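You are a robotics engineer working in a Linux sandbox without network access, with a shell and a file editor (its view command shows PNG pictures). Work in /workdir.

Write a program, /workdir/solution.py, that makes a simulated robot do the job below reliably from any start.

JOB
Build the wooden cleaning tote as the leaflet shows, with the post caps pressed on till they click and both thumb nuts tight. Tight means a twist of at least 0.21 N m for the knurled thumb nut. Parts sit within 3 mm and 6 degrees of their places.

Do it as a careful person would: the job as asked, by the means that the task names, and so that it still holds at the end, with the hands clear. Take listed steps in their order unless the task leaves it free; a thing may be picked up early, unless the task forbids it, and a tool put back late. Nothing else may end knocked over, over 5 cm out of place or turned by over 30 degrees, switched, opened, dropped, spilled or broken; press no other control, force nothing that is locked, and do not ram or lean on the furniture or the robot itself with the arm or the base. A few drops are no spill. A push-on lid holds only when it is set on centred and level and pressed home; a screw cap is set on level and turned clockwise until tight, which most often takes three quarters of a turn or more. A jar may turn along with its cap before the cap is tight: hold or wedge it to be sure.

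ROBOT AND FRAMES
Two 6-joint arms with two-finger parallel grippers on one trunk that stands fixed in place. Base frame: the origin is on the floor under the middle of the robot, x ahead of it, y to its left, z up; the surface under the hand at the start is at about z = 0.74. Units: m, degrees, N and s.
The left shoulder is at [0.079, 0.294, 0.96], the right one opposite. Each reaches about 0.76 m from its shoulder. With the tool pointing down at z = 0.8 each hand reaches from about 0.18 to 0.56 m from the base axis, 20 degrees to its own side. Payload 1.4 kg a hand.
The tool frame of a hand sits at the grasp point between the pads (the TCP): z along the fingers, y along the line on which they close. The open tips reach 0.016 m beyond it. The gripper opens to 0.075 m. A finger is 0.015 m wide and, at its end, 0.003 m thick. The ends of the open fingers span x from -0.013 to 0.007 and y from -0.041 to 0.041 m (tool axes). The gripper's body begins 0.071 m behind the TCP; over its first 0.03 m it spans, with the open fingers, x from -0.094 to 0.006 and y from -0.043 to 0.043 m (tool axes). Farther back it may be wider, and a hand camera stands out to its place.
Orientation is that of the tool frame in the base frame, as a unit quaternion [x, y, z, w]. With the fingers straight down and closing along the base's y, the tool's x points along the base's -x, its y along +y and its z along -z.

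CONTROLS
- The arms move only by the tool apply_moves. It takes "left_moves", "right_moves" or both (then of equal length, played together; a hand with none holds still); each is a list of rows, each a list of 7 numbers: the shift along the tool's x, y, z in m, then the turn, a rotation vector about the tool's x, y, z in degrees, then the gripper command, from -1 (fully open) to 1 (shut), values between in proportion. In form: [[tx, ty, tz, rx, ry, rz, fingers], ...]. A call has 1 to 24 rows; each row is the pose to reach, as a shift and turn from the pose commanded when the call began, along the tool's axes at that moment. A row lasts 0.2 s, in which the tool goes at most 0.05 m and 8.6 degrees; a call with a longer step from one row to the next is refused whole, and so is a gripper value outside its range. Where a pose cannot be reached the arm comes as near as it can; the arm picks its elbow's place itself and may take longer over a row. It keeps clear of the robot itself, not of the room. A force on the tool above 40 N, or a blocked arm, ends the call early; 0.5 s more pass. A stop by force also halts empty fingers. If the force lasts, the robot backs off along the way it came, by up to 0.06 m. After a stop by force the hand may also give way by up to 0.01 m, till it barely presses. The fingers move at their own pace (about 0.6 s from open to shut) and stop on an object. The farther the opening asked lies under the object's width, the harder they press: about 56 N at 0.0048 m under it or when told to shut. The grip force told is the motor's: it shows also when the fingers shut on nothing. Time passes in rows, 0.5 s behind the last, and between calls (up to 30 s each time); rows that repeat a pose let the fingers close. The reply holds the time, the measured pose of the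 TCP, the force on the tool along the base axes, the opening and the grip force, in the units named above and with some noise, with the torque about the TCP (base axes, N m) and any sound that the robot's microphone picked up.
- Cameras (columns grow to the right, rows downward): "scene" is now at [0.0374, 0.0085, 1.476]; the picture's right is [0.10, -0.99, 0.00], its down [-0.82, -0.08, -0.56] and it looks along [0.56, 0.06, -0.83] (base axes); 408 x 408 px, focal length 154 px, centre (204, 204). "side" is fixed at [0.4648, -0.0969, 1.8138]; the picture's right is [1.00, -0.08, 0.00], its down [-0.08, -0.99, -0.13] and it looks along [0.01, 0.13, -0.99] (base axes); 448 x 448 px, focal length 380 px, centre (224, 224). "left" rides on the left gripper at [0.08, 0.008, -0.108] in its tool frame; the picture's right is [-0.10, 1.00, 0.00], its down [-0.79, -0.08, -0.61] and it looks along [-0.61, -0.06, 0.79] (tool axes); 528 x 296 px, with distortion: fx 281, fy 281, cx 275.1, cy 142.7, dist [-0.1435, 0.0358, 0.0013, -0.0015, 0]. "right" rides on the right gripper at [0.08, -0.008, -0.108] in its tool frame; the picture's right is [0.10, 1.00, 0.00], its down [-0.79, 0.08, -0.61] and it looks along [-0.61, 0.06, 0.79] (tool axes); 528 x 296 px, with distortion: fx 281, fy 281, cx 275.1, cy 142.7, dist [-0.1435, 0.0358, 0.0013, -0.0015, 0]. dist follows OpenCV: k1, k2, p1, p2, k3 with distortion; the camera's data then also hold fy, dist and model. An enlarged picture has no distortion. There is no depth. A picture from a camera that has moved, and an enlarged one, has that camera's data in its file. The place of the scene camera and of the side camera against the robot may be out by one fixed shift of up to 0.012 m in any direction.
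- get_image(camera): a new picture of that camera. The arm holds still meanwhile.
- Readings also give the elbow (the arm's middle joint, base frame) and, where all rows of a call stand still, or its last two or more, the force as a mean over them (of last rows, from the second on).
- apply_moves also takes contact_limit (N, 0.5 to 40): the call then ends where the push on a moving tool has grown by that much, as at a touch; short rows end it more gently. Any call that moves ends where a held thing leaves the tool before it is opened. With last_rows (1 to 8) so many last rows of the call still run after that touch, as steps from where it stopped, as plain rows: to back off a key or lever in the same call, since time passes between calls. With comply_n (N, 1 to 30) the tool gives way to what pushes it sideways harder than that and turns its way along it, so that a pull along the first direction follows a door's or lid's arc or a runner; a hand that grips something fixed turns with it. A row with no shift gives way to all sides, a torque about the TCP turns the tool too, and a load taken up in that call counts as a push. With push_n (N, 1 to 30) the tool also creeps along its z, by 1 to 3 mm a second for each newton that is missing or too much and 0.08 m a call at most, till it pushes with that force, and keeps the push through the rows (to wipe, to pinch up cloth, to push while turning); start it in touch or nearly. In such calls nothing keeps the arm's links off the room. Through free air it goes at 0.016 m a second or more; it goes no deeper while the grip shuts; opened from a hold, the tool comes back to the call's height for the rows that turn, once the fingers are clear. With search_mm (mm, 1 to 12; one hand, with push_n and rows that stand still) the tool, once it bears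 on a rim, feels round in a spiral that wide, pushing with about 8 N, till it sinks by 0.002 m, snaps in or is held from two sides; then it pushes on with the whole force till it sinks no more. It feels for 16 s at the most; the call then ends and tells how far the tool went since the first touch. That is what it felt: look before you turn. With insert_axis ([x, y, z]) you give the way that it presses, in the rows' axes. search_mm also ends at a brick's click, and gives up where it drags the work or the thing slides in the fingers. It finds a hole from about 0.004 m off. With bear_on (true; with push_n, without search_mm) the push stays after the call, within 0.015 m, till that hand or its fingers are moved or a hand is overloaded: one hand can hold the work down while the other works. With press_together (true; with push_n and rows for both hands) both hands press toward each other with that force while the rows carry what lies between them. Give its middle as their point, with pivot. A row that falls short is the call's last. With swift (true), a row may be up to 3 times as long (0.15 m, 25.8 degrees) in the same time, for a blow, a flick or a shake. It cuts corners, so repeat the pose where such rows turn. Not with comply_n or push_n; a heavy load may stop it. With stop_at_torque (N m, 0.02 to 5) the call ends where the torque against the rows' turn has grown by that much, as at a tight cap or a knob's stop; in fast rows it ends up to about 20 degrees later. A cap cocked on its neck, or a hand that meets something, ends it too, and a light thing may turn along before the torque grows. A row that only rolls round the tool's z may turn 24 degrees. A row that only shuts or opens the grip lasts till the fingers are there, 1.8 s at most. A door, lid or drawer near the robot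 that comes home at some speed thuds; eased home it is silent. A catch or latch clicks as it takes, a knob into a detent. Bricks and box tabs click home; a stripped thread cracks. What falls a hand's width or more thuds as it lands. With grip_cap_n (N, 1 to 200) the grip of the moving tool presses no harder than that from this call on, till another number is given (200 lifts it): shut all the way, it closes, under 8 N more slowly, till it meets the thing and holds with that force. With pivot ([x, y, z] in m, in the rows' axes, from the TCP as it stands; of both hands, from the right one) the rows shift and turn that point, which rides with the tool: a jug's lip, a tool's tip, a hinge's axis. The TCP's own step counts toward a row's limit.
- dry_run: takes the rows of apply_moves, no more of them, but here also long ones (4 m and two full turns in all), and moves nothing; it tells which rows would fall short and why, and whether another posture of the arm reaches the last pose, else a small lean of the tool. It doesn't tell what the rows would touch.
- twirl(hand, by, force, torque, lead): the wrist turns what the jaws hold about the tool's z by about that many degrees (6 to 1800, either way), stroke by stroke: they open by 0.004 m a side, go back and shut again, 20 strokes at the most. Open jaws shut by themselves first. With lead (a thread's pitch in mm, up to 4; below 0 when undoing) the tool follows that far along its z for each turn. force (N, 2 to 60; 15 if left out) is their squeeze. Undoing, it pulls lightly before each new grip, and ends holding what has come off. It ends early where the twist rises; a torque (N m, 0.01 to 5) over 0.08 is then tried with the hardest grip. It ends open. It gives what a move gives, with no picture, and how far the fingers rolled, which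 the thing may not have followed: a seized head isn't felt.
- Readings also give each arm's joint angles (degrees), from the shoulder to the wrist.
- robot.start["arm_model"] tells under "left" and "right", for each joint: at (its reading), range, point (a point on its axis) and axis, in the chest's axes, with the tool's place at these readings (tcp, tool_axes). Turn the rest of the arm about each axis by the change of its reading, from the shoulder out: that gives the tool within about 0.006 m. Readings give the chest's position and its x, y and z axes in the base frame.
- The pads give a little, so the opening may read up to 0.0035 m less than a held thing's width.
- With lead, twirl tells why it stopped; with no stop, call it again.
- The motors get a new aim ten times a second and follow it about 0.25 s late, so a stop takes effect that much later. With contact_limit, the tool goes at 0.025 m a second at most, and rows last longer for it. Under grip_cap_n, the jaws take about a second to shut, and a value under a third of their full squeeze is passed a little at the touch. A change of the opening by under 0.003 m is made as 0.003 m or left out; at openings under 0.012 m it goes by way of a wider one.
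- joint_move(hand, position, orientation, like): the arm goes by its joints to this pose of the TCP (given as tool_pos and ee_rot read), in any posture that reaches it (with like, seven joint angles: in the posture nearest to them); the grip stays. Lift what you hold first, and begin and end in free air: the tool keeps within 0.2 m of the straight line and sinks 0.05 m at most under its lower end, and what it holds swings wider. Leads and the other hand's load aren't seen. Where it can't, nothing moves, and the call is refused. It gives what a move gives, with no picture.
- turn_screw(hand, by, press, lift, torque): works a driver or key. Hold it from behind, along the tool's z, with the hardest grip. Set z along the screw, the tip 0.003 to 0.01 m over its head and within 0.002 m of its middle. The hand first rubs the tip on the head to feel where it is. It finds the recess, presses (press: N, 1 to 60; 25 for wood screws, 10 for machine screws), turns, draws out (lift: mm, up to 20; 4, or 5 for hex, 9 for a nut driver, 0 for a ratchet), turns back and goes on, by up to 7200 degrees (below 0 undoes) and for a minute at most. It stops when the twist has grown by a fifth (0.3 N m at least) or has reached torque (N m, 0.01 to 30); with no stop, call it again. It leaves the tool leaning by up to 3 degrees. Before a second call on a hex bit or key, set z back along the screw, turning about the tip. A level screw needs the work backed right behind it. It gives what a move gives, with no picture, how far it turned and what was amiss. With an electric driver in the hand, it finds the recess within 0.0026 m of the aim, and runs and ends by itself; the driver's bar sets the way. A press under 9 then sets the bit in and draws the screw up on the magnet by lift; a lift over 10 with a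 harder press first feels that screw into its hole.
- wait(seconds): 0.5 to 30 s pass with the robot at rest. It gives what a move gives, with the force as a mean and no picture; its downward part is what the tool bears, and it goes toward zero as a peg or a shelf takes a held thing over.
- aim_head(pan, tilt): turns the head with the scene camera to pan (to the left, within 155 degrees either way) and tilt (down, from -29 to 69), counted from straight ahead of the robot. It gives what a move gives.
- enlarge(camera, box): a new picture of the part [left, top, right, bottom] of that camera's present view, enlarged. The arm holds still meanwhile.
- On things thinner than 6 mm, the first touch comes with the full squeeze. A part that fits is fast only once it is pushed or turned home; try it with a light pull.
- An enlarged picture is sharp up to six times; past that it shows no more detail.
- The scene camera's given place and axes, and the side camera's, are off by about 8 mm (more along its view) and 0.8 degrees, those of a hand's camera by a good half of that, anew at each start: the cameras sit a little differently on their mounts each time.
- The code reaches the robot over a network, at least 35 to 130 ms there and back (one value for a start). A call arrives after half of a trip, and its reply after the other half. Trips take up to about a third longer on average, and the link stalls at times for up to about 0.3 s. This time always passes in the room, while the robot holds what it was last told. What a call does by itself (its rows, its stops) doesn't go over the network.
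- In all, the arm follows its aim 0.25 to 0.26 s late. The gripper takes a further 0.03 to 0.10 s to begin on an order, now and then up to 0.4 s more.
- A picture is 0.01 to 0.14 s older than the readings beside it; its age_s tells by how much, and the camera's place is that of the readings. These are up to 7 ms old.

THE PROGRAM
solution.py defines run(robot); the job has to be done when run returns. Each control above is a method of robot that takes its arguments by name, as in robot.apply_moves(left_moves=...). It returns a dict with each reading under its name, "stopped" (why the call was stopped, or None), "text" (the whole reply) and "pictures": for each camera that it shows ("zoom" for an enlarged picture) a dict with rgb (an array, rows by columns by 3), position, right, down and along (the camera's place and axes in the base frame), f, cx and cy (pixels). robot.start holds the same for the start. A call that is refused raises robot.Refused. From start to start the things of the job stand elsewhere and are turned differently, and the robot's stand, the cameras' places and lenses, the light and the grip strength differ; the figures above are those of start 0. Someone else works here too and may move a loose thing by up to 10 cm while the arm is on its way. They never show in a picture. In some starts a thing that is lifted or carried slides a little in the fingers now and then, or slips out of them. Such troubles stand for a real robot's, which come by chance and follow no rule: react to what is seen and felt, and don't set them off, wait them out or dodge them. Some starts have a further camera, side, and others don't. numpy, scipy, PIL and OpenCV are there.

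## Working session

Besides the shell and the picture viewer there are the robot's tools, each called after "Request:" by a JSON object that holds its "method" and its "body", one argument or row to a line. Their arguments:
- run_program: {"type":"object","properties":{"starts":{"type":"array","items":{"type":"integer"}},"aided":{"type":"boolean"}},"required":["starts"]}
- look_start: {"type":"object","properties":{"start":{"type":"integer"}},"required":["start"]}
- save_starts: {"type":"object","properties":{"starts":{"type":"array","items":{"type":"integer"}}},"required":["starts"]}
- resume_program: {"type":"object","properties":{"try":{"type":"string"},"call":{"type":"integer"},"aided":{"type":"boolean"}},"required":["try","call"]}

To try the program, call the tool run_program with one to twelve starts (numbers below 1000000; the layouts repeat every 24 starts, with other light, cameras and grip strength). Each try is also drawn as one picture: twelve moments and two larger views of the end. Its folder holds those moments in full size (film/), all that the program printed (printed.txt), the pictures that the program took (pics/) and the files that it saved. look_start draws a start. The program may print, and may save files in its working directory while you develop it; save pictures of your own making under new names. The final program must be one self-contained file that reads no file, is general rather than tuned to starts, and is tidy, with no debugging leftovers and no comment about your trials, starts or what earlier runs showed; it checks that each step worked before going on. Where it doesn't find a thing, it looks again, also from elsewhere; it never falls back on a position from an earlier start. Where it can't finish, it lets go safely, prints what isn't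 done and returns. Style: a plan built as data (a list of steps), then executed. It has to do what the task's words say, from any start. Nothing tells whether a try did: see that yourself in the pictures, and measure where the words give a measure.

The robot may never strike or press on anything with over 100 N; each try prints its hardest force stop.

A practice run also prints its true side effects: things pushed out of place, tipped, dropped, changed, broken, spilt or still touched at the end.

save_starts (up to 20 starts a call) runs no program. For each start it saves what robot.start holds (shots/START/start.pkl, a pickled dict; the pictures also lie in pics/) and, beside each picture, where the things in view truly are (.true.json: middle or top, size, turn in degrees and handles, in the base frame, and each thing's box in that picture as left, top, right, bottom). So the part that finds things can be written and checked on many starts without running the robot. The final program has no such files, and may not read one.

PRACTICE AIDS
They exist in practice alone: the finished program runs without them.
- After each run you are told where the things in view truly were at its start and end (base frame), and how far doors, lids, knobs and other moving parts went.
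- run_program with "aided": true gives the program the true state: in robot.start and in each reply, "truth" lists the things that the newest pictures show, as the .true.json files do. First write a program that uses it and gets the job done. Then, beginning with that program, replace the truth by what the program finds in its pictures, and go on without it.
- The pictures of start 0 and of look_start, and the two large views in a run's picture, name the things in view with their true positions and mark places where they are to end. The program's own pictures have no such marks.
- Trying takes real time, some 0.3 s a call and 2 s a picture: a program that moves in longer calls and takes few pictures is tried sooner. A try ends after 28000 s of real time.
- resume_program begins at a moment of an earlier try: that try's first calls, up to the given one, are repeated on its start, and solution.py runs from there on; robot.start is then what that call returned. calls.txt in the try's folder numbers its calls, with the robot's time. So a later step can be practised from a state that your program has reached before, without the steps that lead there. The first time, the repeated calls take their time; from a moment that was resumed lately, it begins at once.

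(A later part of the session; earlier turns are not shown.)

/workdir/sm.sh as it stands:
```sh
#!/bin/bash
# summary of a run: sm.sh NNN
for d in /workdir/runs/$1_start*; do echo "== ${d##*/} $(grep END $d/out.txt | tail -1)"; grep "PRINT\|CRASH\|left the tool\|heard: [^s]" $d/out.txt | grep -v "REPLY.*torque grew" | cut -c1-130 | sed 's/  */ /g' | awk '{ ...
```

Request:
{"method": "run_program", "body": {
  "starts": [85,109,93,102,87,81,83,91,92,77,72,76],
  "aided": false
}}

```text
start 85: the program ran to its end; ended at 1671 s after 1021 calls; force stops 0; side effects: none; picture: runs/032_start85/film.png
truly, at the start (base frame, m): tote base middle [0.324, 0.115, 0.834], turned -92.0 degrees; grooved post middle [0.295, -0.147, 0.78], turned 55.0 degrees; grooved post middle [0.341, -0.268, 0.78], turned 140.0 degrees; grooved post middle [0.207, -0.225, 0.78], turned -89.0 degrees; grooved post middle [0.414, -0.36, 0.78], turned -147.0 degrees; tote panel middle [0.28, 0.428, 0.783], turned -93.0 degrees; tote panel middle [0.348, 0.425, 0.783], turned -93.0 degrees; tote panel middle [0.382, 0.423, 0.783], turned -93.0 degrees; tote panel middle [0.484, 0.418, 0.783], turned -93.0 degrees; tote panel middle [0.314, 0.427, 0.783], turned -93.0 degrees; tote panel middle [0.45, 0.42, 0.783], turned -93.0 degrees; tote panel middle [0.416, 0.422, 0.783], turned -93.0 degrees; handle bar middle [0.238, 0.324, 0.747], turned 94.0 degrees; post cap middle [0.195, -0.042, 0.751], turned 46.0 degrees; post cap middle [0.353, -0.077, 0.751], turned -117.0 degrees; post cap middle [0.295, -0.09, 0.751], turned -148.0 degrees
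truly, at the end (base frame, m): tote base middle [0.325, 0.114, 0.834], turned -92.0 degrees; grooved post middle [0.274, 0.226, 0.79], turned -3.0 degrees; grooved post middle [0.383, 0.222, 0.79], turned 88.0 degrees; grooved post middle [0.376, 0.002, 0.79], turned -92.0 degrees; grooved post middle [0.266, 0.006, 0.79], turned -92.0 degrees; tote panel middle [0.378, 0.057, 0.792], turned 88.0 degrees; tote panel middle [0.271, 0.171, 0.792], turned 88.0 degrees; tote panel middle [0.382, 0.167, 0.792], turned -92.0 degrees; tote panel middle [0.268, 0.061, 0.792], turned 88.0 degrees; tote panel middle [0.328, 0.224, 0.792], turned 178.0 degrees; tote panel middle [0.32, 0.004, 0.792], turned 178.0 degrees; tote panel middle [0.324, 0.115, 0.792], turned 178.0 degrees; handle bar middle [0.324, 0.114, 0.912], turned 88.0 degrees; post cap middle [0.376, 0.002, 0.841], turned 60.0 degrees; post cap middle [0.274, 0.226, 0.841], turned -59.0 degrees; post cap middle [0.384, 0.222, 0.841], turned 166.0 degrees

start 109: the program ran to its end; ended at 1417 s after 901 calls; force stops 0; side effects: none; picture: runs/032_start109/film.png
truly, at the start (base frame, m): tote base middle [0.324, 0.115, 0.834], turned -92.0 degrees; grooved post middle [0.295, -0.147, 0.78], turned 55.0 degrees; grooved post middle [0.341, -0.268, 0.78], turned 140.0 degrees; grooved post middle [0.207, -0.225, 0.78], turned -89.0 degrees; grooved post middle [0.414, -0.36, 0.78], turned -147.0 degrees; tote panel middle [0.28, 0.428, 0.783], turned -93.0 degrees; tote panel middle [0.348, 0.425, 0.783], turned -93.0 degrees; tote panel middle [0.382, 0.423, 0.783], turned -93.0 degrees; tote panel middle [0.484, 0.418, 0.783], turned -93.0 degrees; tote panel middle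 [0.314, 0.427, 0.783], turned -93.0 degrees; tote panel middle [0.45, 0.42, 0.783], turned -93.0 degrees; tote panel middle [0.416, 0.422, 0.783], turned -93.0 degrees; handle bar middle [0.238, 0.324, 0.747], turned 94.0 degrees; post cap middle [0.195, -0.042, 0.751], turned 46.0 degrees; post cap middle [0.353, -0.077, 0.751], turned -117.0 degrees; post cap middle [0.295, -0.09, 0.751], turned -148.0 degrees
truly, at the end (base frame, m): tote base middle [0.343, 0.043, 0.834], turned -91.0 degrees; grooved post middle [0.291, 0.154, 0.79], turned -1.0 degrees; grooved post middle [0.401, 0.152, 0.79], turned 180.0 degrees; grooved post middle [0.396, -0.068, 0.79], turned -91.0 degrees; grooved post middle [0.287, -0.066, 0.79], turned -1.0 degrees; tote panel middle [0.288, -0.011, 0.792], turned 89.0 degrees; tote panel middle [0.29, 0.099, 0.792], turned 89.0 degrees; tote panel middle [0.4, 0.097, 0.792], turned -91.0 degrees; tote panel middle [0.397, -0.012, 0.792], turned 89.0 degrees; tote panel middle [0.346, 0.153, 0.792], turned 179.0 degrees; tote panel middle [0.341, -0.068, 0.792], turned 179.0 degrees; tote panel middle [0.344, 0.043, 0.792], turned 179.0 degrees; handle bar middle [0.345, 0.23, 0.747], turned 81.0 degrees; post cap middle [0.396, -0.068, 0.841], turned -135.0 degrees; post cap middle [0.291, 0.154, 0.841], turned -57.0 degrees; post cap middle [0.401, 0.152, 0.841], turned -148.0 degrees

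start 93: the program ran to its end; ended at 1817 s after 1182 calls; force stops 0; side effects: none; picture: runs/032_start93/film.png
truly, at the start (base frame, m): tote base middle [0.514, 0.082, 0.834], turned 102.0 degrees; grooved post middle [0.443, -0.296, 0.78], turned -63.0 degrees; grooved post middle [0.708, 0.07, 0.78], turned -134.0 degrees; grooved post middle [0.573, -0.271, 0.78], turned 76.0 degrees; grooved post middle [0.55, -0.418, 0.78], turned 161.0 degrees; tote panel middle [0.394, 0.336, 0.783], turned -79.0 degrees; tote panel middle [0.461, 0.349, 0.783], turned -79.0 degrees; tote panel middle [0.494, 0.356, 0.783], turned -79.0 degrees; tote panel middle [0.594, 0.376, 0.783], turned -79.0 degrees; tote panel middle [0.427, 0.342, 0.783], turned -79.0 degrees; tote panel middle [0.561, 0.369, 0.783], turned -79.0 degrees; tote panel middle [0.527, 0.362, 0.783], turned -79.0 degrees; handle bar middle [0.364, 0.045, 0.747], turned 166.0 degrees; post cap middle [0.463, -0.212, 0.751], turned 146.0 degrees; post cap middle [0.618, -0.44, 0.751], turned 60.0 degrees; post cap middle [0.562, -0.124, 0.751], turned -111.0 degrees
truly, at the end (base frame, m): tote base middle [0.385, 0.082, 0.834], turned 88.0 degrees; grooved post middle [0.436, -0.029, 0.79], turned -92.0 degrees; grooved post middle [0.335, 0.194, 0.79], turned -92.0 degrees; grooved post middle [0.444, 0.19, 0.79], turned 178.0 degrees; grooved post middle [0.326, -0.026, 0.79], turned -92.0 degrees; tote panel middle [0.328, 0.03, 0.792], turned -92.0 degrees; tote panel middle [0.333, 0.14, 0.792], turned 87.0 degrees; tote panel middle [0.437, 0.026, 0.792], turned -92.0 degrees; tote panel middle [0.442, 0.135, 0.792], turned -92.0 degrees; tote panel middle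 [0.381, -0.027, 0.792], turned -2.0 degrees; tote panel middle [0.39, 0.192, 0.792], turned -3.0 degrees; tote panel middle [0.385, 0.083, 0.792], turned 178.0 degrees; handle bar middle [0.385, 0.083, 0.912], turned -92.0 degrees; post cap middle [0.326, -0.025, 0.841], turned -111.0 degrees; post cap middle [0.334, 0.194, 0.841], turned 118.0 degrees; post cap middle [0.444, 0.19, 0.841], turned 141.0 degrees

start 102: the program ran to its end; ended at 1690 s after 1065 calls; force stops 0; side effects: none; picture: runs/032_start102/film.png
truly, at the start (base frame, m): tote base middle [0.411, 0.065, 0.834], turned 91.0 degrees; grooved post middle [0.24, -0.094, 0.78], turned 67.0 degrees; grooved post middle [0.397, -0.15, 0.78], turned -76.0 degrees; grooved post middle [0.48, -0.214, 0.78], turned 70.0 degrees; grooved post middle [0.264, -0.146, 0.78], turned -64.0 degrees; tote panel middle [0.302, 0.358, 0.783], turned -100.0 degrees; tote panel middle [0.369, 0.346, 0.783], turned -100.0 degrees; tote panel middle [0.402, 0.34, 0.783], turned -100.0 degrees; tote panel middle [0.503, 0.323, 0.783], turned -100.0 degrees; tote panel middle [0.335, 0.352, 0.783], turned -100.0 degrees; tote panel middle [0.469, 0.328, 0.783], turned -100.0 degrees; tote panel middle [0.436, 0.334, 0.783], turned -100.0 degrees; handle bar middle [0.26, 0.051, 0.747], turned -21.0 degrees; post cap middle [0.187, -0.088, 0.751], turned -24.0 degrees; post cap middle [0.494, -0.405, 0.751], turned -136.0 degrees; post cap middle [0.43, -0.21, 0.751], turned 166.0 degrees
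truly, at the end (base frame, m): tote base middle [0.383, 0.122, 0.834], turned 76.0 degrees; grooved post middle [0.302, 0.029, 0.79], turned 76.0 degrees; grooved post middle [0.462, 0.215, 0.79], turned -13.0 degrees; grooved post middle [0.357, 0.242, 0.79], turned 166.0 degrees; grooved post middle [0.409, 0.002, 0.79], turned -13.0 degrees; tote panel middle [0.45, 0.162, 0.792], turned -104.0 degrees; tote panel middle [0.315, 0.082, 0.792], turned 76.0 degrees; tote panel middle [0.422, 0.055, 0.792], turned 75.0 degrees; tote panel middle [0.343, 0.189, 0.792], turned -104.0 degrees; tote panel middle [0.41, 0.228, 0.792], turned 166.0 degrees; tote panel middle [0.356, 0.015, 0.792], turned 166.0 degrees; tote panel middle [0.382, 0.122, 0.792], turned 166.0 degrees; handle bar middle [0.382, 0.122, 0.912], turned 76.0 degrees; post cap middle [0.356, 0.242, 0.841], turned -131.0 degrees; post cap middle [0.463, 0.215, 0.841], turned 75.0 degrees; post cap middle [0.409, 0.002, 0.841], turned -58.0 degrees

start 87: the program ran to its end; ended at 1130 s after 573 calls; force stops 1, the hardest at 40 N; side effects: none; picture: runs/032_start87/film.png
truly, at the start (base frame, m): tote base middle [0.479, 0.062, 0.834], turned -157.0 degrees; grooved post middle [0.464, -0.316, 0.78], turned -54.0 degrees; grooved post middle [0.466, -0.092, 0.78], turned -89.0 degrees; grooved post middle [0.298, -0.272, 0.78], turned 93.0 degrees; grooved post middle [0.369, -0.121, 0.78], turned 16.0 degrees; tote panel middle [0.217, 0.309, 0.783], turned -108.0 degrees; tote panel middle [0.281, 0.288, 0.783], turned -108.0 degrees; tote panel middle [0.314, 0.277, 0.783], turned -108.0 degrees; tote panel middle [0.411, 0.246, 0.783], turned -108.0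 degrees; tote panel middle [0.249, 0.298, 0.783], turned -108.0 degrees; tote panel middle [0.378, 0.256, 0.783], turned -108.0 degrees; tote panel middle [0.346, 0.267, 0.783], turned -108.0 degrees; handle bar middle [0.267, 0.047, 0.747], turned 1.0 degrees; post cap middle [0.411, -0.216, 0.751], turned -99.0 degrees; post cap middle [0.502, -0.38, 0.751], turned -143.0 degrees; post cap middle [0.209, -0.202, 0.751], turned -124.0 degrees
truly, at the end (base frame, m): tote base middle [0.34, 0.009, 0.834], turned -97.0 degrees; grooved post middle [0.272, -0.093, 0.79], turned -96.0 degrees; grooved post middle [0.382, -0.106, 0.79], turned -96.0 degrees; grooved post middle [0.407, 0.113, 0.79], turned 173.0 degrees; grooved post middle [0.298, 0.125, 0.79], turned -7.0 degrees; tote panel middle [0.217, 0.309, 0.783], turned -108.0 degrees; tote panel middle [0.281, 0.288, 0.783], turned -108.0 degrees; tote panel middle [0.314, 0.277, 0.783], turned -108.0 degrees; tote panel middle [0.411, 0.246, 0.783], turned -108.0 degrees; tote panel middle [0.249, 0.298, 0.783], turned -108.0 degrees; tote panel middle [0.378, 0.256, 0.783], turned -108.0 degrees; tote panel middle [0.346, 0.267, 0.783], turned -108.0 degrees; handle bar middle [0.386, -0.356, 0.747], turned 0.0 degrees; post cap middle [0.411, -0.216, 0.751], turned -99.0 degrees; post cap middle [0.502, -0.38, 0.751], turned -143.0 degrees; post cap middle [0.209, -0.202, 0.751], turned -124.0 degrees

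start 81: the program ran to its end; ended at 1582 s after 1018 calls; force stops 0; side effects: none; picture: runs/032_start81/film.png
truly, at the start (base frame, m): tote base middle [0.396, 0.187, 0.834], turned 3.0 degrees; grooved post middle [0.212, -0.213, 0.78], turned 172.0 degrees; grooved post middle [0.184, 0.056, 0.78], turned 6.0 degrees; grooved post middle [0.242, -0.026, 0.78], turned -144.0 degrees; grooved post middle [0.438, 0.071, 0.78], turned 2.0 degrees; tote panel middle [0.188, 0.426, 0.783], turned -89.0 degrees; tote panel middle [0.256, 0.426, 0.783], turned -89.0 degrees; tote panel middle [0.29, 0.427, 0.783], turned -89.0 degrees; tote panel middle [0.392, 0.428, 0.783], turned -89.0 degrees; tote panel middle [0.222, 0.426, 0.783], turned -89.0 degrees; tote panel middle [0.358, 0.428, 0.783], turned -89.0 degrees; tote panel middle [0.324, 0.427, 0.783], turned -89.0 degrees; handle bar middle [0.244, 0.314, 0.747], turned 88.0 degrees; post cap middle [0.359, 0.016, 0.751], turned 119.0 degrees; post cap middle [0.363, -0.096, 0.751], turned -28.0 degrees; post cap middle [0.366, -0.203, 0.751], turned -124.0 degrees
truly, at the end (base frame, m): tote base middle [0.398, 0.188, 0.834], turned 2.0 degrees; grooved post middle [0.287, 0.239, 0.79], turned 92.0 degrees; grooved post middle [0.291, 0.129, 0.79], turned 3.0 degrees; grooved post middle [0.507, 0.247, 0.79], turned -87.0 degrees; grooved post middle [0.511, 0.137, 0.79], turned -87.0 degrees; tote panel middle [0.345, 0.131, 0.792], turned -178.0 degrees; tote panel middle [0.452, 0.244, 0.792], turned -178.0 degrees; tote panel middle [0.342, 0.241, 0.792], turned -178.0 degrees; tote panel middle [0.456, 0.135, 0.792], turned -178.0 degrees; tote panel middle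 [0.289, 0.183, 0.792], turned 92.0 degrees; tote panel middle [0.508, 0.192, 0.792], turned -88.0 degrees; tote panel middle [0.399, 0.188, 0.792], turned 92.0 degrees; handle bar middle [0.399, 0.188, 0.912], turned -178.0 degrees; post cap middle [0.506, 0.247, 0.841], turned -132.0 degrees; post cap middle [0.51, 0.137, 0.841], turned -26.0 degrees; post cap middle [0.291, 0.129, 0.841], turned 44.0 degrees

start 83: the program ran to its end; ended at 1746 s after 1075 calls; force stops 0; side effects: none; picture: runs/032_start83/film.png
truly, at the start (base frame, m): tote base middle [0.468, 0.039, 0.834], turned 170.0 degrees; grooved post middle [0.196, -0.378, 0.752], turned 178.0 degrees; grooved post middle [0.201, -0.342, 0.78], turned -117.0 degrees; grooved post middle [0.269, 0.033, 0.78], turned 69.0 degrees; grooved post middle [0.471, -0.253, 0.78], turned 172.0 degrees; tote panel middle [0.33, 0.284, 0.783], turned -105.0 degrees; tote panel middle [0.395, 0.267, 0.783], turned -105.0 degrees; tote panel middle [0.428, 0.258, 0.783], turned -105.0 degrees; tote panel middle [0.527, 0.232, 0.783], turned -105.0 degrees; tote panel middle [0.363, 0.275, 0.783], turned -105.0 degrees; tote panel middle [0.494, 0.241, 0.783], turned -105.0 degrees; tote panel middle [0.461, 0.249, 0.783], turned -105.0 degrees; handle bar middle [0.217, -0.08, 0.747], turned 63.0 degrees; post cap middle [0.463, -0.2, 0.751], turned 115.0 degrees; post cap middle [0.217, -0.162, 0.751], turned -163.0 degrees; post cap middle [0.438, -0.389, 0.751], turned -97.0 degrees
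truly, at the end (base frame, m): tote base middle [0.353, 0.037, 0.834], turned -88.0 degrees; grooved post middle [0.411, -0.071, 0.79], turned -178.0 degrees; grooved post middle [0.302, -0.074, 0.79], turned -89.0 degrees; grooved post middle [0.295, 0.145, 0.79], turned 92.0 degrees; grooved post middle [0.404, 0.148, 0.79], turned 92.0 degrees; tote panel middle [0.409, -0.015, 0.792], turned -88.0 degrees; tote panel middle [0.297, 0.09, 0.792], turned -88.0 degrees; tote panel middle [0.406, 0.094, 0.792], turned -88.0 degrees; tote panel middle [0.301, -0.019, 0.792], turned 92.0 degrees; tote panel middle [0.35, 0.147, 0.792], turned 1.0 degrees; tote panel middle [0.356, -0.073, 0.792], turned 2.0 degrees; tote panel middle [0.353, 0.037, 0.792], turned -178.0 degrees; handle bar middle [0.352, 0.037, 0.912], turned 92.0 degrees; post cap middle [0.295, 0.145, 0.841], turned 177.0 degrees; post cap middle [0.405, 0.149, 0.841], turned 37.0 degrees; post cap middle [0.412, -0.071, 0.841], turned -155.0 degrees

start 91: the program ran to its end; ended at 1893 s after 1178 calls; force stops 0; side effects: none; picture: runs/032_start91/film.png
truly, at the start (base frame, m): tote base middle [0.663, 0.061, 0.834], turned -177.0 degrees; grooved post middle [0.5, -0.272, 0.78], turned -10.0 degrees; grooved post middle [0.353, -0.127, 0.78], turned 73.0 degrees; grooved post middle [0.485, -0.224, 0.78], turned 163.0 degrees; grooved post middle [0.401, -0.386, 0.78], turned 75.0 degrees; tote panel middle [0.406, 0.273, 0.783], turned -79.0 degrees; tote panel middle [0.472, 0.286, 0.783], turned -79.0 degrees; tote panel middle [0.506, 0.293, 0.783], turned -79.0 degrees; tote panel middle [0.606, 0.313, 0.783], turned -79.0 degrees; tote panel middle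 [0.439, 0.279, 0.783], turned -79.0 degrees; tote panel middle [0.572, 0.306, 0.783], turned -79.0 degrees; tote panel middle [0.539, 0.299, 0.783], turned -79.0 degrees; handle bar middle [0.411, 0.082, 0.747], turned -170.0 degrees; post cap middle [0.333, -0.398, 0.751], turned 117.0 degrees; post cap middle [0.446, -0.501, 0.751], turned 134.0 degrees; post cap middle [0.367, -0.058, 0.751], turned 21.0 degrees
truly, at the end (base frame, m): tote base middle [0.372, 0.056, 0.834], turned 90.0 degrees; grooved post middle [0.427, 0.165, 0.79], turned 0.0 degrees; grooved post middle [0.426, -0.054, 0.79], turned 91.0 degrees; grooved post middle [0.317, -0.054, 0.79], turned 180.0 degrees; grooved post middle [0.318, 0.166, 0.79], turned 90.0 degrees; tote panel middle [0.318, 0.111, 0.792], turned -91.0 degrees; tote panel middle [0.426, 0.001, 0.792], turned -90.0 degrees; tote panel middle [0.427, 0.11, 0.792], turned -91.0 degrees; tote panel middle [0.317, 0.001, 0.792], turned 90.0 degrees; tote panel middle [0.371, -0.054, 0.792], turned 0.0 degrees; tote panel middle [0.373, 0.165, 0.792], turned 0.0 degrees; tote panel middle [0.372, 0.056, 0.792], turned 0.0 degrees; handle bar middle [0.372, 0.056, 0.912], turned -90.0 degrees; post cap middle [0.316, -0.054, 0.841], turned 133.0 degrees; post cap middle [0.317, 0.166, 0.841], turned -91.0 degrees; post cap middle [0.426, -0.054, 0.841], turned 81.0 degrees

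start 92: the program ran to its end; ended at 1741 s after 1124 calls; force stops 0; side effects: none; picture: runs/032_start92/film.png
truly, at the start (base frame, m): tote base middle [0.442, 0.118, 0.834], turned -164.0 degrees; grooved post middle [0.263, -0.426, 0.78], turned -44.0 degrees; grooved post middle [0.456, -0.238, 0.78], turned 51.0 degrees; grooved post middle [0.234, -0.204, 0.78], turned 45.0 degrees; grooved post middle [0.462, -0.395, 0.78], turned 137.0 degrees; tote panel middle [0.366, 0.3, 0.783], turned -63.0 degrees; tote panel middle [0.427, 0.331, 0.783], turned -63.0 degrees; tote panel middle [0.457, 0.346, 0.783], turned -63.0 degrees; tote panel middle [0.549, 0.392, 0.783], turned -63.0 degrees; tote panel middle [0.397, 0.315, 0.783], turned -63.0 degrees; tote panel middle [0.518, 0.376, 0.783], turned -63.0 degrees; tote panel middle [0.488, 0.361, 0.783], turned -63.0 degrees; handle bar middle [0.367, -0.099, 0.747], turned 34.0 degrees; post cap middle [0.213, -0.059, 0.751], turned 2.0 degrees; post cap middle [0.47, -0.08, 0.751], turned 175.0 degrees; post cap middle [0.307, -0.352, 0.751], turned 6.0 degrees
truly, at the end (base frame, m): tote base middle [0.361, 0.063, 0.834], turned -90.0 degrees; grooved post middle [0.306, -0.047, 0.79], turned 90.0 degrees; grooved post middle [0.416, 0.173, 0.79], turned 89.0 degrees; grooved post middle [0.306, 0.173, 0.79], turned 0.0 degrees; grooved post middle [0.416, -0.047, 0.79], turned 180.0 degrees; tote panel middle [0.416, 0.008, 0.792], turned -90.0 degrees; tote panel middle [0.416, 0.117, 0.792], turned -90.0 degrees; tote panel middle [0.307, 0.118, 0.792], turned -90.0 degrees; tote panel middle [0.306, 0.008, 0.792], turned 90.0 degrees; tote panel middle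 [0.361, 0.173, 0.792], turned 0.0 degrees; tote panel middle [0.36, -0.047, 0.792], turned 0.0 degrees; tote panel middle [0.362, 0.062, 0.792], turned 0.0 degrees; handle bar middle [0.36, 0.062, 0.912], turned 90.0 degrees; post cap middle [0.416, -0.048, 0.841], turned -156.0 degrees; post cap middle [0.306, 0.173, 0.841], turned 144.0 degrees; post cap middle [0.416, 0.172, 0.841], turned 110.0 degrees

start 77: the program ran to its end; ended at 914 s after 574 calls; force stops 0; side effects: none; picture: runs/032_start77/film.png
truly, at the start (base frame, m): tote base middle [0.426, 0.154, 0.834], turned -89.0 degrees; grooved post middle [0.375, -0.326, 0.78], turned -78.0 degrees; grooved post middle [0.376, -0.096, 0.78], turned 69.0 degrees; grooved post middle [0.487, -0.244, 0.78], turned -103.0 degrees; grooved post middle [0.226, 0.013, 0.78], turned 45.0 degrees; tote panel middle [0.285, 0.366, 0.783], turned -92.0 degrees; tote panel middle [0.353, 0.363, 0.783], turned -92.0 degrees; tote panel middle [0.387, 0.362, 0.783], turned -92.0 degrees; tote panel middle [0.489, 0.357, 0.783], turned -92.0 degrees; tote panel middle [0.319, 0.365, 0.783], turned -92.0 degrees; tote panel middle [0.455, 0.359, 0.783], turned -92.0 degrees; tote panel middle [0.421, 0.36, 0.783], turned -92.0 degrees; handle bar middle [0.252, 0.146, 0.747], turned -1.0 degrees; post cap middle [0.495, -0.368, 0.751], turned -49.0 degrees; post cap middle [0.378, -0.425, 0.751], turned -33.0 degrees; post cap middle [0.472, -0.056, 0.751], turned 149.0 degrees
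truly, at the end (base frame, m): tote base middle [0.383, 0.12, 0.834], turned -105.0 degrees; grooved post middle [0.358, 0.24, 0.79], turned -14.0 degrees; grooved post middle [0.409, -0.001, 0.79], turned 166.0 degrees; grooved post middle [0.465, 0.212, 0.79], turned -15.0 degrees; grooved post middle [0.302, 0.028, 0.79], turned -15.0 degrees; tote panel middle [0.345, 0.188, 0.835], turned -105.0 degrees; tote panel middle [0.451, 0.158, 0.792], turned -105.0 degrees; tote panel middle [0.422, 0.052, 0.792], turned 75.0 degrees; tote panel middle [0.316, 0.081, 0.792], turned 75.0 degrees; tote panel middle [0.319, 0.365, 0.783], turned -92.0 degrees; tote panel middle [0.455, 0.359, 0.783], turned -92.0 degrees; tote panel middle [0.383, 0.12, 0.792], turned 165.0 degrees; handle bar middle [0.252, 0.146, 0.747], turned -1.0 degrees; post cap middle [0.495, -0.368, 0.751], turned -49.0 degrees; post cap middle [0.378, -0.425, 0.751], turned -33.0 degrees; post cap middle [0.472, -0.056, 0.751], turned 149.0 degrees

start 72: the program ran to its end; ended at 1798 s after 1141 calls; force stops 0; side effects: none; picture: runs/032_start72/film.png
truly, at the start (base frame, m): tote base middle [0.555, 0.2, 0.834], turned 174.0 degrees; grooved post middle [0.477, -0.415, 0.78], turned -153.0 degrees; grooved post middle [0.426, 0.074, 0.78], turned 12.0 degrees; grooved post middle [0.38, -0.199, 0.78], turned 14.0 degrees; grooved post middle [0.405, -0.099, 0.78], turned -70.0 degrees; tote panel middle [0.352, 0.427, 0.783], turned -106.0 degrees; tote panel middle [0.417, 0.408, 0.783], turned -106.0 degrees; tote panel middle [0.45, 0.399, 0.783], turned -106.0 degrees; tote panel middle [0.548, 0.37, 0.783], turned -106.0 degrees; tote panel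 middle [0.385, 0.418, 0.783], turned -106.0 degrees; tote panel middle [0.515, 0.38, 0.783], turned -106.0 degrees; tote panel middle [0.483, 0.389, 0.783], turned -106.0 degrees; handle bar middle [0.355, 0.063, 0.747], turned -12.0 degrees; post cap middle [0.572, -0.044, 0.751], turned -98.0 degrees; post cap middle [0.323, -0.157, 0.751], turned 132.0 degrees; post cap middle [0.522, 0.03, 0.751], turned -33.0 degrees
truly, at the end (base frame, m): tote base middle [0.378, 0.14, 0.834], turned -96.0 degrees; grooved post middle [0.422, 0.025, 0.79], turned -95.0 degrees; grooved post middle [0.335, 0.255, 0.79], turned 84.0 degrees; grooved post middle [0.313, 0.036, 0.79], turned -6.0 degrees; grooved post middle [0.445, 0.244, 0.79], turned -4.0 degrees; tote panel middle [0.318, 0.09, 0.792], turned 84.0 degrees; tote panel middle [0.439, 0.189, 0.792], turned -96.0 degrees; tote panel middle [0.427, 0.08, 0.792], turned 84.0 degrees; tote panel middle [0.33, 0.2, 0.792], turned 84.0 degrees; tote panel middle [0.39, 0.249, 0.792], turned 174.0 degrees; tote panel middle [0.367, 0.03, 0.792], turned 174.0 degrees; tote panel middle [0.379, 0.139, 0.792], turned 174.0 degrees; handle bar middle [0.378, 0.139, 0.912], turned 84.0 degrees; post cap middle [0.422, 0.025, 0.841], turned 0.0 degrees; post cap middle [0.335, 0.255, 0.841], turned 111.0 degrees; post cap middle [0.444, 0.244, 0.841], turned -83.0 degrees

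start 76: the program ran to its end; ended at 1714 s after 1090 calls; force stops 0; side effects: none; picture: runs/032_start76/film.png
truly, at the start (base frame, m): tote base middle [0.54, -0.035, 0.834], turned -88.0 degrees; grooved post middle [0.658, 0.041, 0.78], turned -107.0 degrees; grooved post middle [0.458, -0.302, 0.78], turned 176.0 degrees; grooved post middle [0.39, -0.103, 0.78], turned -78.0 degrees; grooved post middle [0.488, -0.385, 0.78], turned -35.0 degrees; tote panel middle [0.449, 0.268, 0.783], turned -79.0 degrees; tote panel middle [0.516, 0.282, 0.783], turned -79.0 degrees; tote panel middle [0.55, 0.288, 0.783], turned -79.0 degrees; tote panel middle [0.65, 0.308, 0.783], turned -79.0 degrees; tote panel middle [0.483, 0.275, 0.783], turned -79.0 degrees; tote panel middle [0.616, 0.302, 0.783], turned -79.0 degrees; tote panel middle [0.583, 0.295, 0.783], turned -79.0 degrees; handle bar middle [0.396, -0.229, 0.747], turned 91.0 degrees; post cap middle [0.579, -0.433, 0.751], turned -68.0 degrees; post cap middle [0.341, -0.11, 0.751], turned 133.0 degrees; post cap middle [0.341, -0.324, 0.751], turned -89.0 degrees
truly, at the end (base frame, m): tote base middle [0.347, 0.032, 0.834], turned -87.0 degrees; grooved post middle [0.287, 0.139, 0.79], turned -87.0 degrees; grooved post middle [0.407, -0.075, 0.79], turned -87.0 degrees; grooved post middle [0.297, -0.08, 0.79], turned -89.0 degrees; grooved post middle [0.396, 0.144, 0.79], turned 3.0 degrees; tote panel middle [0.29, 0.084, 0.792], turned -87.0 degrees; tote panel middle [0.404, -0.02, 0.792], turned -87.0 degrees; tote panel middle [0.399, 0.089, 0.792], turned -87.0 degrees; tote panel middle [0.295, -0.025, 0.792], turned 93.0 degrees; tote panel middle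 [0.352, -0.078, 0.792], turned 3.0 degrees; tote panel middle [0.341, 0.141, 0.792], turned 3.0 degrees; tote panel middle [0.347, 0.032, 0.792], turned 3.0 degrees; handle bar middle [0.347, 0.032, 0.912], turned 93.0 degrees; post cap middle [0.287, 0.139, 0.841], turned -35.0 degrees; post cap middle [0.397, 0.145, 0.841], turned 61.0 degrees; post cap middle [0.297, -0.08, 0.841], turned -71.0 degrees
```

```bash
cd /workdir && ./sm.sh 032 | head -120
```

```text
== 032_start102 [1065 1690] END real 2585 cpu 196
[ 248 382] PRINT lay out the parts that the tote would hem in: the arm is at the end of its reach 
[ 905 1396] PRINT The thumb nut 1 bears 0.48 N m. 
[1060 1679] PRINT The thumb nut 2 bears 0.43 N m. 
[1065 1690] PRINT The tote is built. 
== 032_start109 [ 901 1417] END real 2082 cpu 239
[ 649 1060] PRINT lay on the handle bar: something has been moved 
[ 667 1088] PRINT lay on the handle bar: the bar is not in the fingers 
[ 686 1115] PRINT lay on the handle bar: the bar is not in the fingers 
[ 706 1143] PRINT lay on the handle bar: the bar is not in the fingers 
[ 725 1170] PRINT lay on the handle bar: the bar is not in the fingers 
[ 744 1197] PRINT lay on the handle bar: the bar is not in the fingers 
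[ 763 1224] PRINT lay on the handle bar: the bar is not in the fingers 
[ 782 1251] PRINT lay on the handle bar: the bar is not in the fingers 
[ 802 1279] PRINT lay on the handle bar: the bar is not in the fingers 
[ 821 1306] PRINT lay on the handle bar: the bar is not in the fingers 
[ 839 1333] PRINT lay on the handle bar: the bar is not in the fingers 
[ 897 1404] PRINT lay on the handle bar: the base sticks 
[ 901 1417] PRINT Not done: lay on the handle bar; screw on the thumb nut 1; screw on the thumb nut 2; put the rack back; take the
== 032_start72 [1141 1798] END real 2700 cpu 211
[ 51 115] PRINT set the base within reach: the bar stands otherwise than was thought 
[ 964 1473] PRINT The thumb nut 1 bears 0.43 N m. 
[1136 1788] PRINT The thumb nut 2 bears 0.43 N m. 
[1141 1798] PRINT The tote is built. 
== 032_start76 [1090 1714] END real 2684 cpu 179
[ 931 1411] PRINT The thumb nut 1 bears 0.44 N m. 
[1056 1662] PRINT The thumb nut 2 bears 0.47 N m. 
[1090 1714] PRINT The tote is built. 
== 032_start77 [ 574  779] END real 1495 cpu 254
[ 484 770] PRINT put in the white side panel 4: the panel is not in its seat 
[ 494 779] PRINT put in the white side panel 4: no panel can be brought to its place 
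[ 502 779] PRINT put in the white side panel 4: no panel can be brought to its place 
[ 510 779] PRINT put in the white side panel 4: no panel can be brought to its place 
[ 518 779] PRINT put in the white side panel 4: no panel can be brought to its place 
[ 526 779] PRINT put in the white side panel 4: no panel can be brought to its place 
[ 534 779] PRINT put in the white side panel 4: no panel can be brought to its place 
[ 542 779] PRINT put in the white side panel 4: no panel can be brought to its place 
[ 550 779] PRINT put in the white side panel 4: no panel can be brought to its place 
[ 558 779] PRINT put in the white side panel 4: no panel can be brought to its place 
[ 566 779] PRINT put in the white side panel 4: no panel can be brought to its place 
[ 574 779] PRINT put in the white side panel 4: no panel can be brought to its place 
[ 574 779] PRINT Not done: put in the white side panel 4; put in the blue end panel 1; put in the blue end panel 2; press on the 
== 032_start81 [1018 1582] END real 2445 cpu 186
[ 597 852] PRINT press on the post cap 3: the cap is not in the fingers 
[ 834 1256] PRINT The thumb nut 1 bears 0.47 N m. 
[ 989 1548] PRINT The thumb nut 2 bears 0.48 N m. 
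[1018 1582] PRINT The tote is built. 
== 032_start83 [1075 1746] END real 2679 cpu 221
[ 660 1010] PRINT press on the post cap 2: something has been moved 
[ 902 1430] PRINT The thumb nut 1 bears 0.48 N m. 
[1070 1736] PRINT The thumb nut 2 bears 0.48 N m. 
[1075 1746] PRINT The tote is built. 
== 032_start85 [1021 1671] END real 2537 cpu 187
[ 873 1378] PRINT The thumb nut 1 bears 0.46 N m. 
[1016 1660] PRINT The thumb nut 2 bears 0.43 N m. 
[1021 1671] PRINT The tote is built. 
== 032_start87 [ 573 1130] END real 1557 cpu 293
[ 59 131] PRINT set the base within reach: something has been moved 
[ 335 562] PRINT lay out the parts that the tote would hem in: the arm is at the end of its reach 
[ 358 611] PRINT lay out the parts that the tote would hem in: the arm is at the end of its reach 
[ 380 655] PRINT lay out the parts that the tote would hem in: the arm is at the end of its reach 
[ 397 699] PRINT lay out the parts that the tote would hem in: the arm is at the end of its reach 
[ 419 745] PRINT lay out the parts that the tote would hem in: the arm is at the end of its reach 
[ 437 791] PRINT lay out the parts that the tote would hem in: the arm is at the end of its reach 
[ 450 830] PRINT lay out the parts that the tote would hem in: the arm was stopped in row 12 (left hand): the force on the tool p
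[ 476 891] PRINT lay out the parts that the tote would hem in: the nut is not in the fingers 
[ 526 1002] PRINT lay out the parts that the tote would hem in: the arm is at the end of its reach 
[ 537 1014] PRINT lay out the parts that the tote would hem in: there is no way to move the base 
[ 552 1071] PRINT lay out the parts that the tote would hem in: the arm is at the end of its reach 
[ 570 1117] PRINT lay out the parts that the tote would hem in: the arm is at the end of its reach 
[ 573 1130] PRINT Not done: lay out the parts that the tote would hem in; put in the yellow divider; put in the white side panel 1
== 032_start91 [1178 1893] END real 2871 cpu 202
[ 979 1537] PRINT The thumb nut 1 bears 0.43 N m. 
[ 987 1554] PRINT screw on the thumb nut 2: something has been moved 
[1147 1850] PRINT The thumb nut 2 bears 0.45 N m. 
[1178 1893] PRINT The tote is built. 
== 032_start92 [1124 1741] END real 2688 cpu 193
[ 714 1026] PRINT press on the post cap 4: the arm is at the end of its reach 
[ 961 1440] PRINT The thumb nut 1 bears 0.50 N m. 
[1119 1730] PRINT The thumb nut 2 bears 0.43 N m. 
[1124 1741] PRINT The tote is built. 
== 032_start93 [1182 1817] END real 2724 cpu 201
[ 413 591] PRINT put in the white side panel 2: the panel stands otherwise than was thought 
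[ 992 1481] PRINT The thumb nut 1 bears 0.44 N m. 
[1151 1777] PRINT The thumb nut 2 bears 0.43 N m. 
[1182 1817] PRINT The tote is built. 
```

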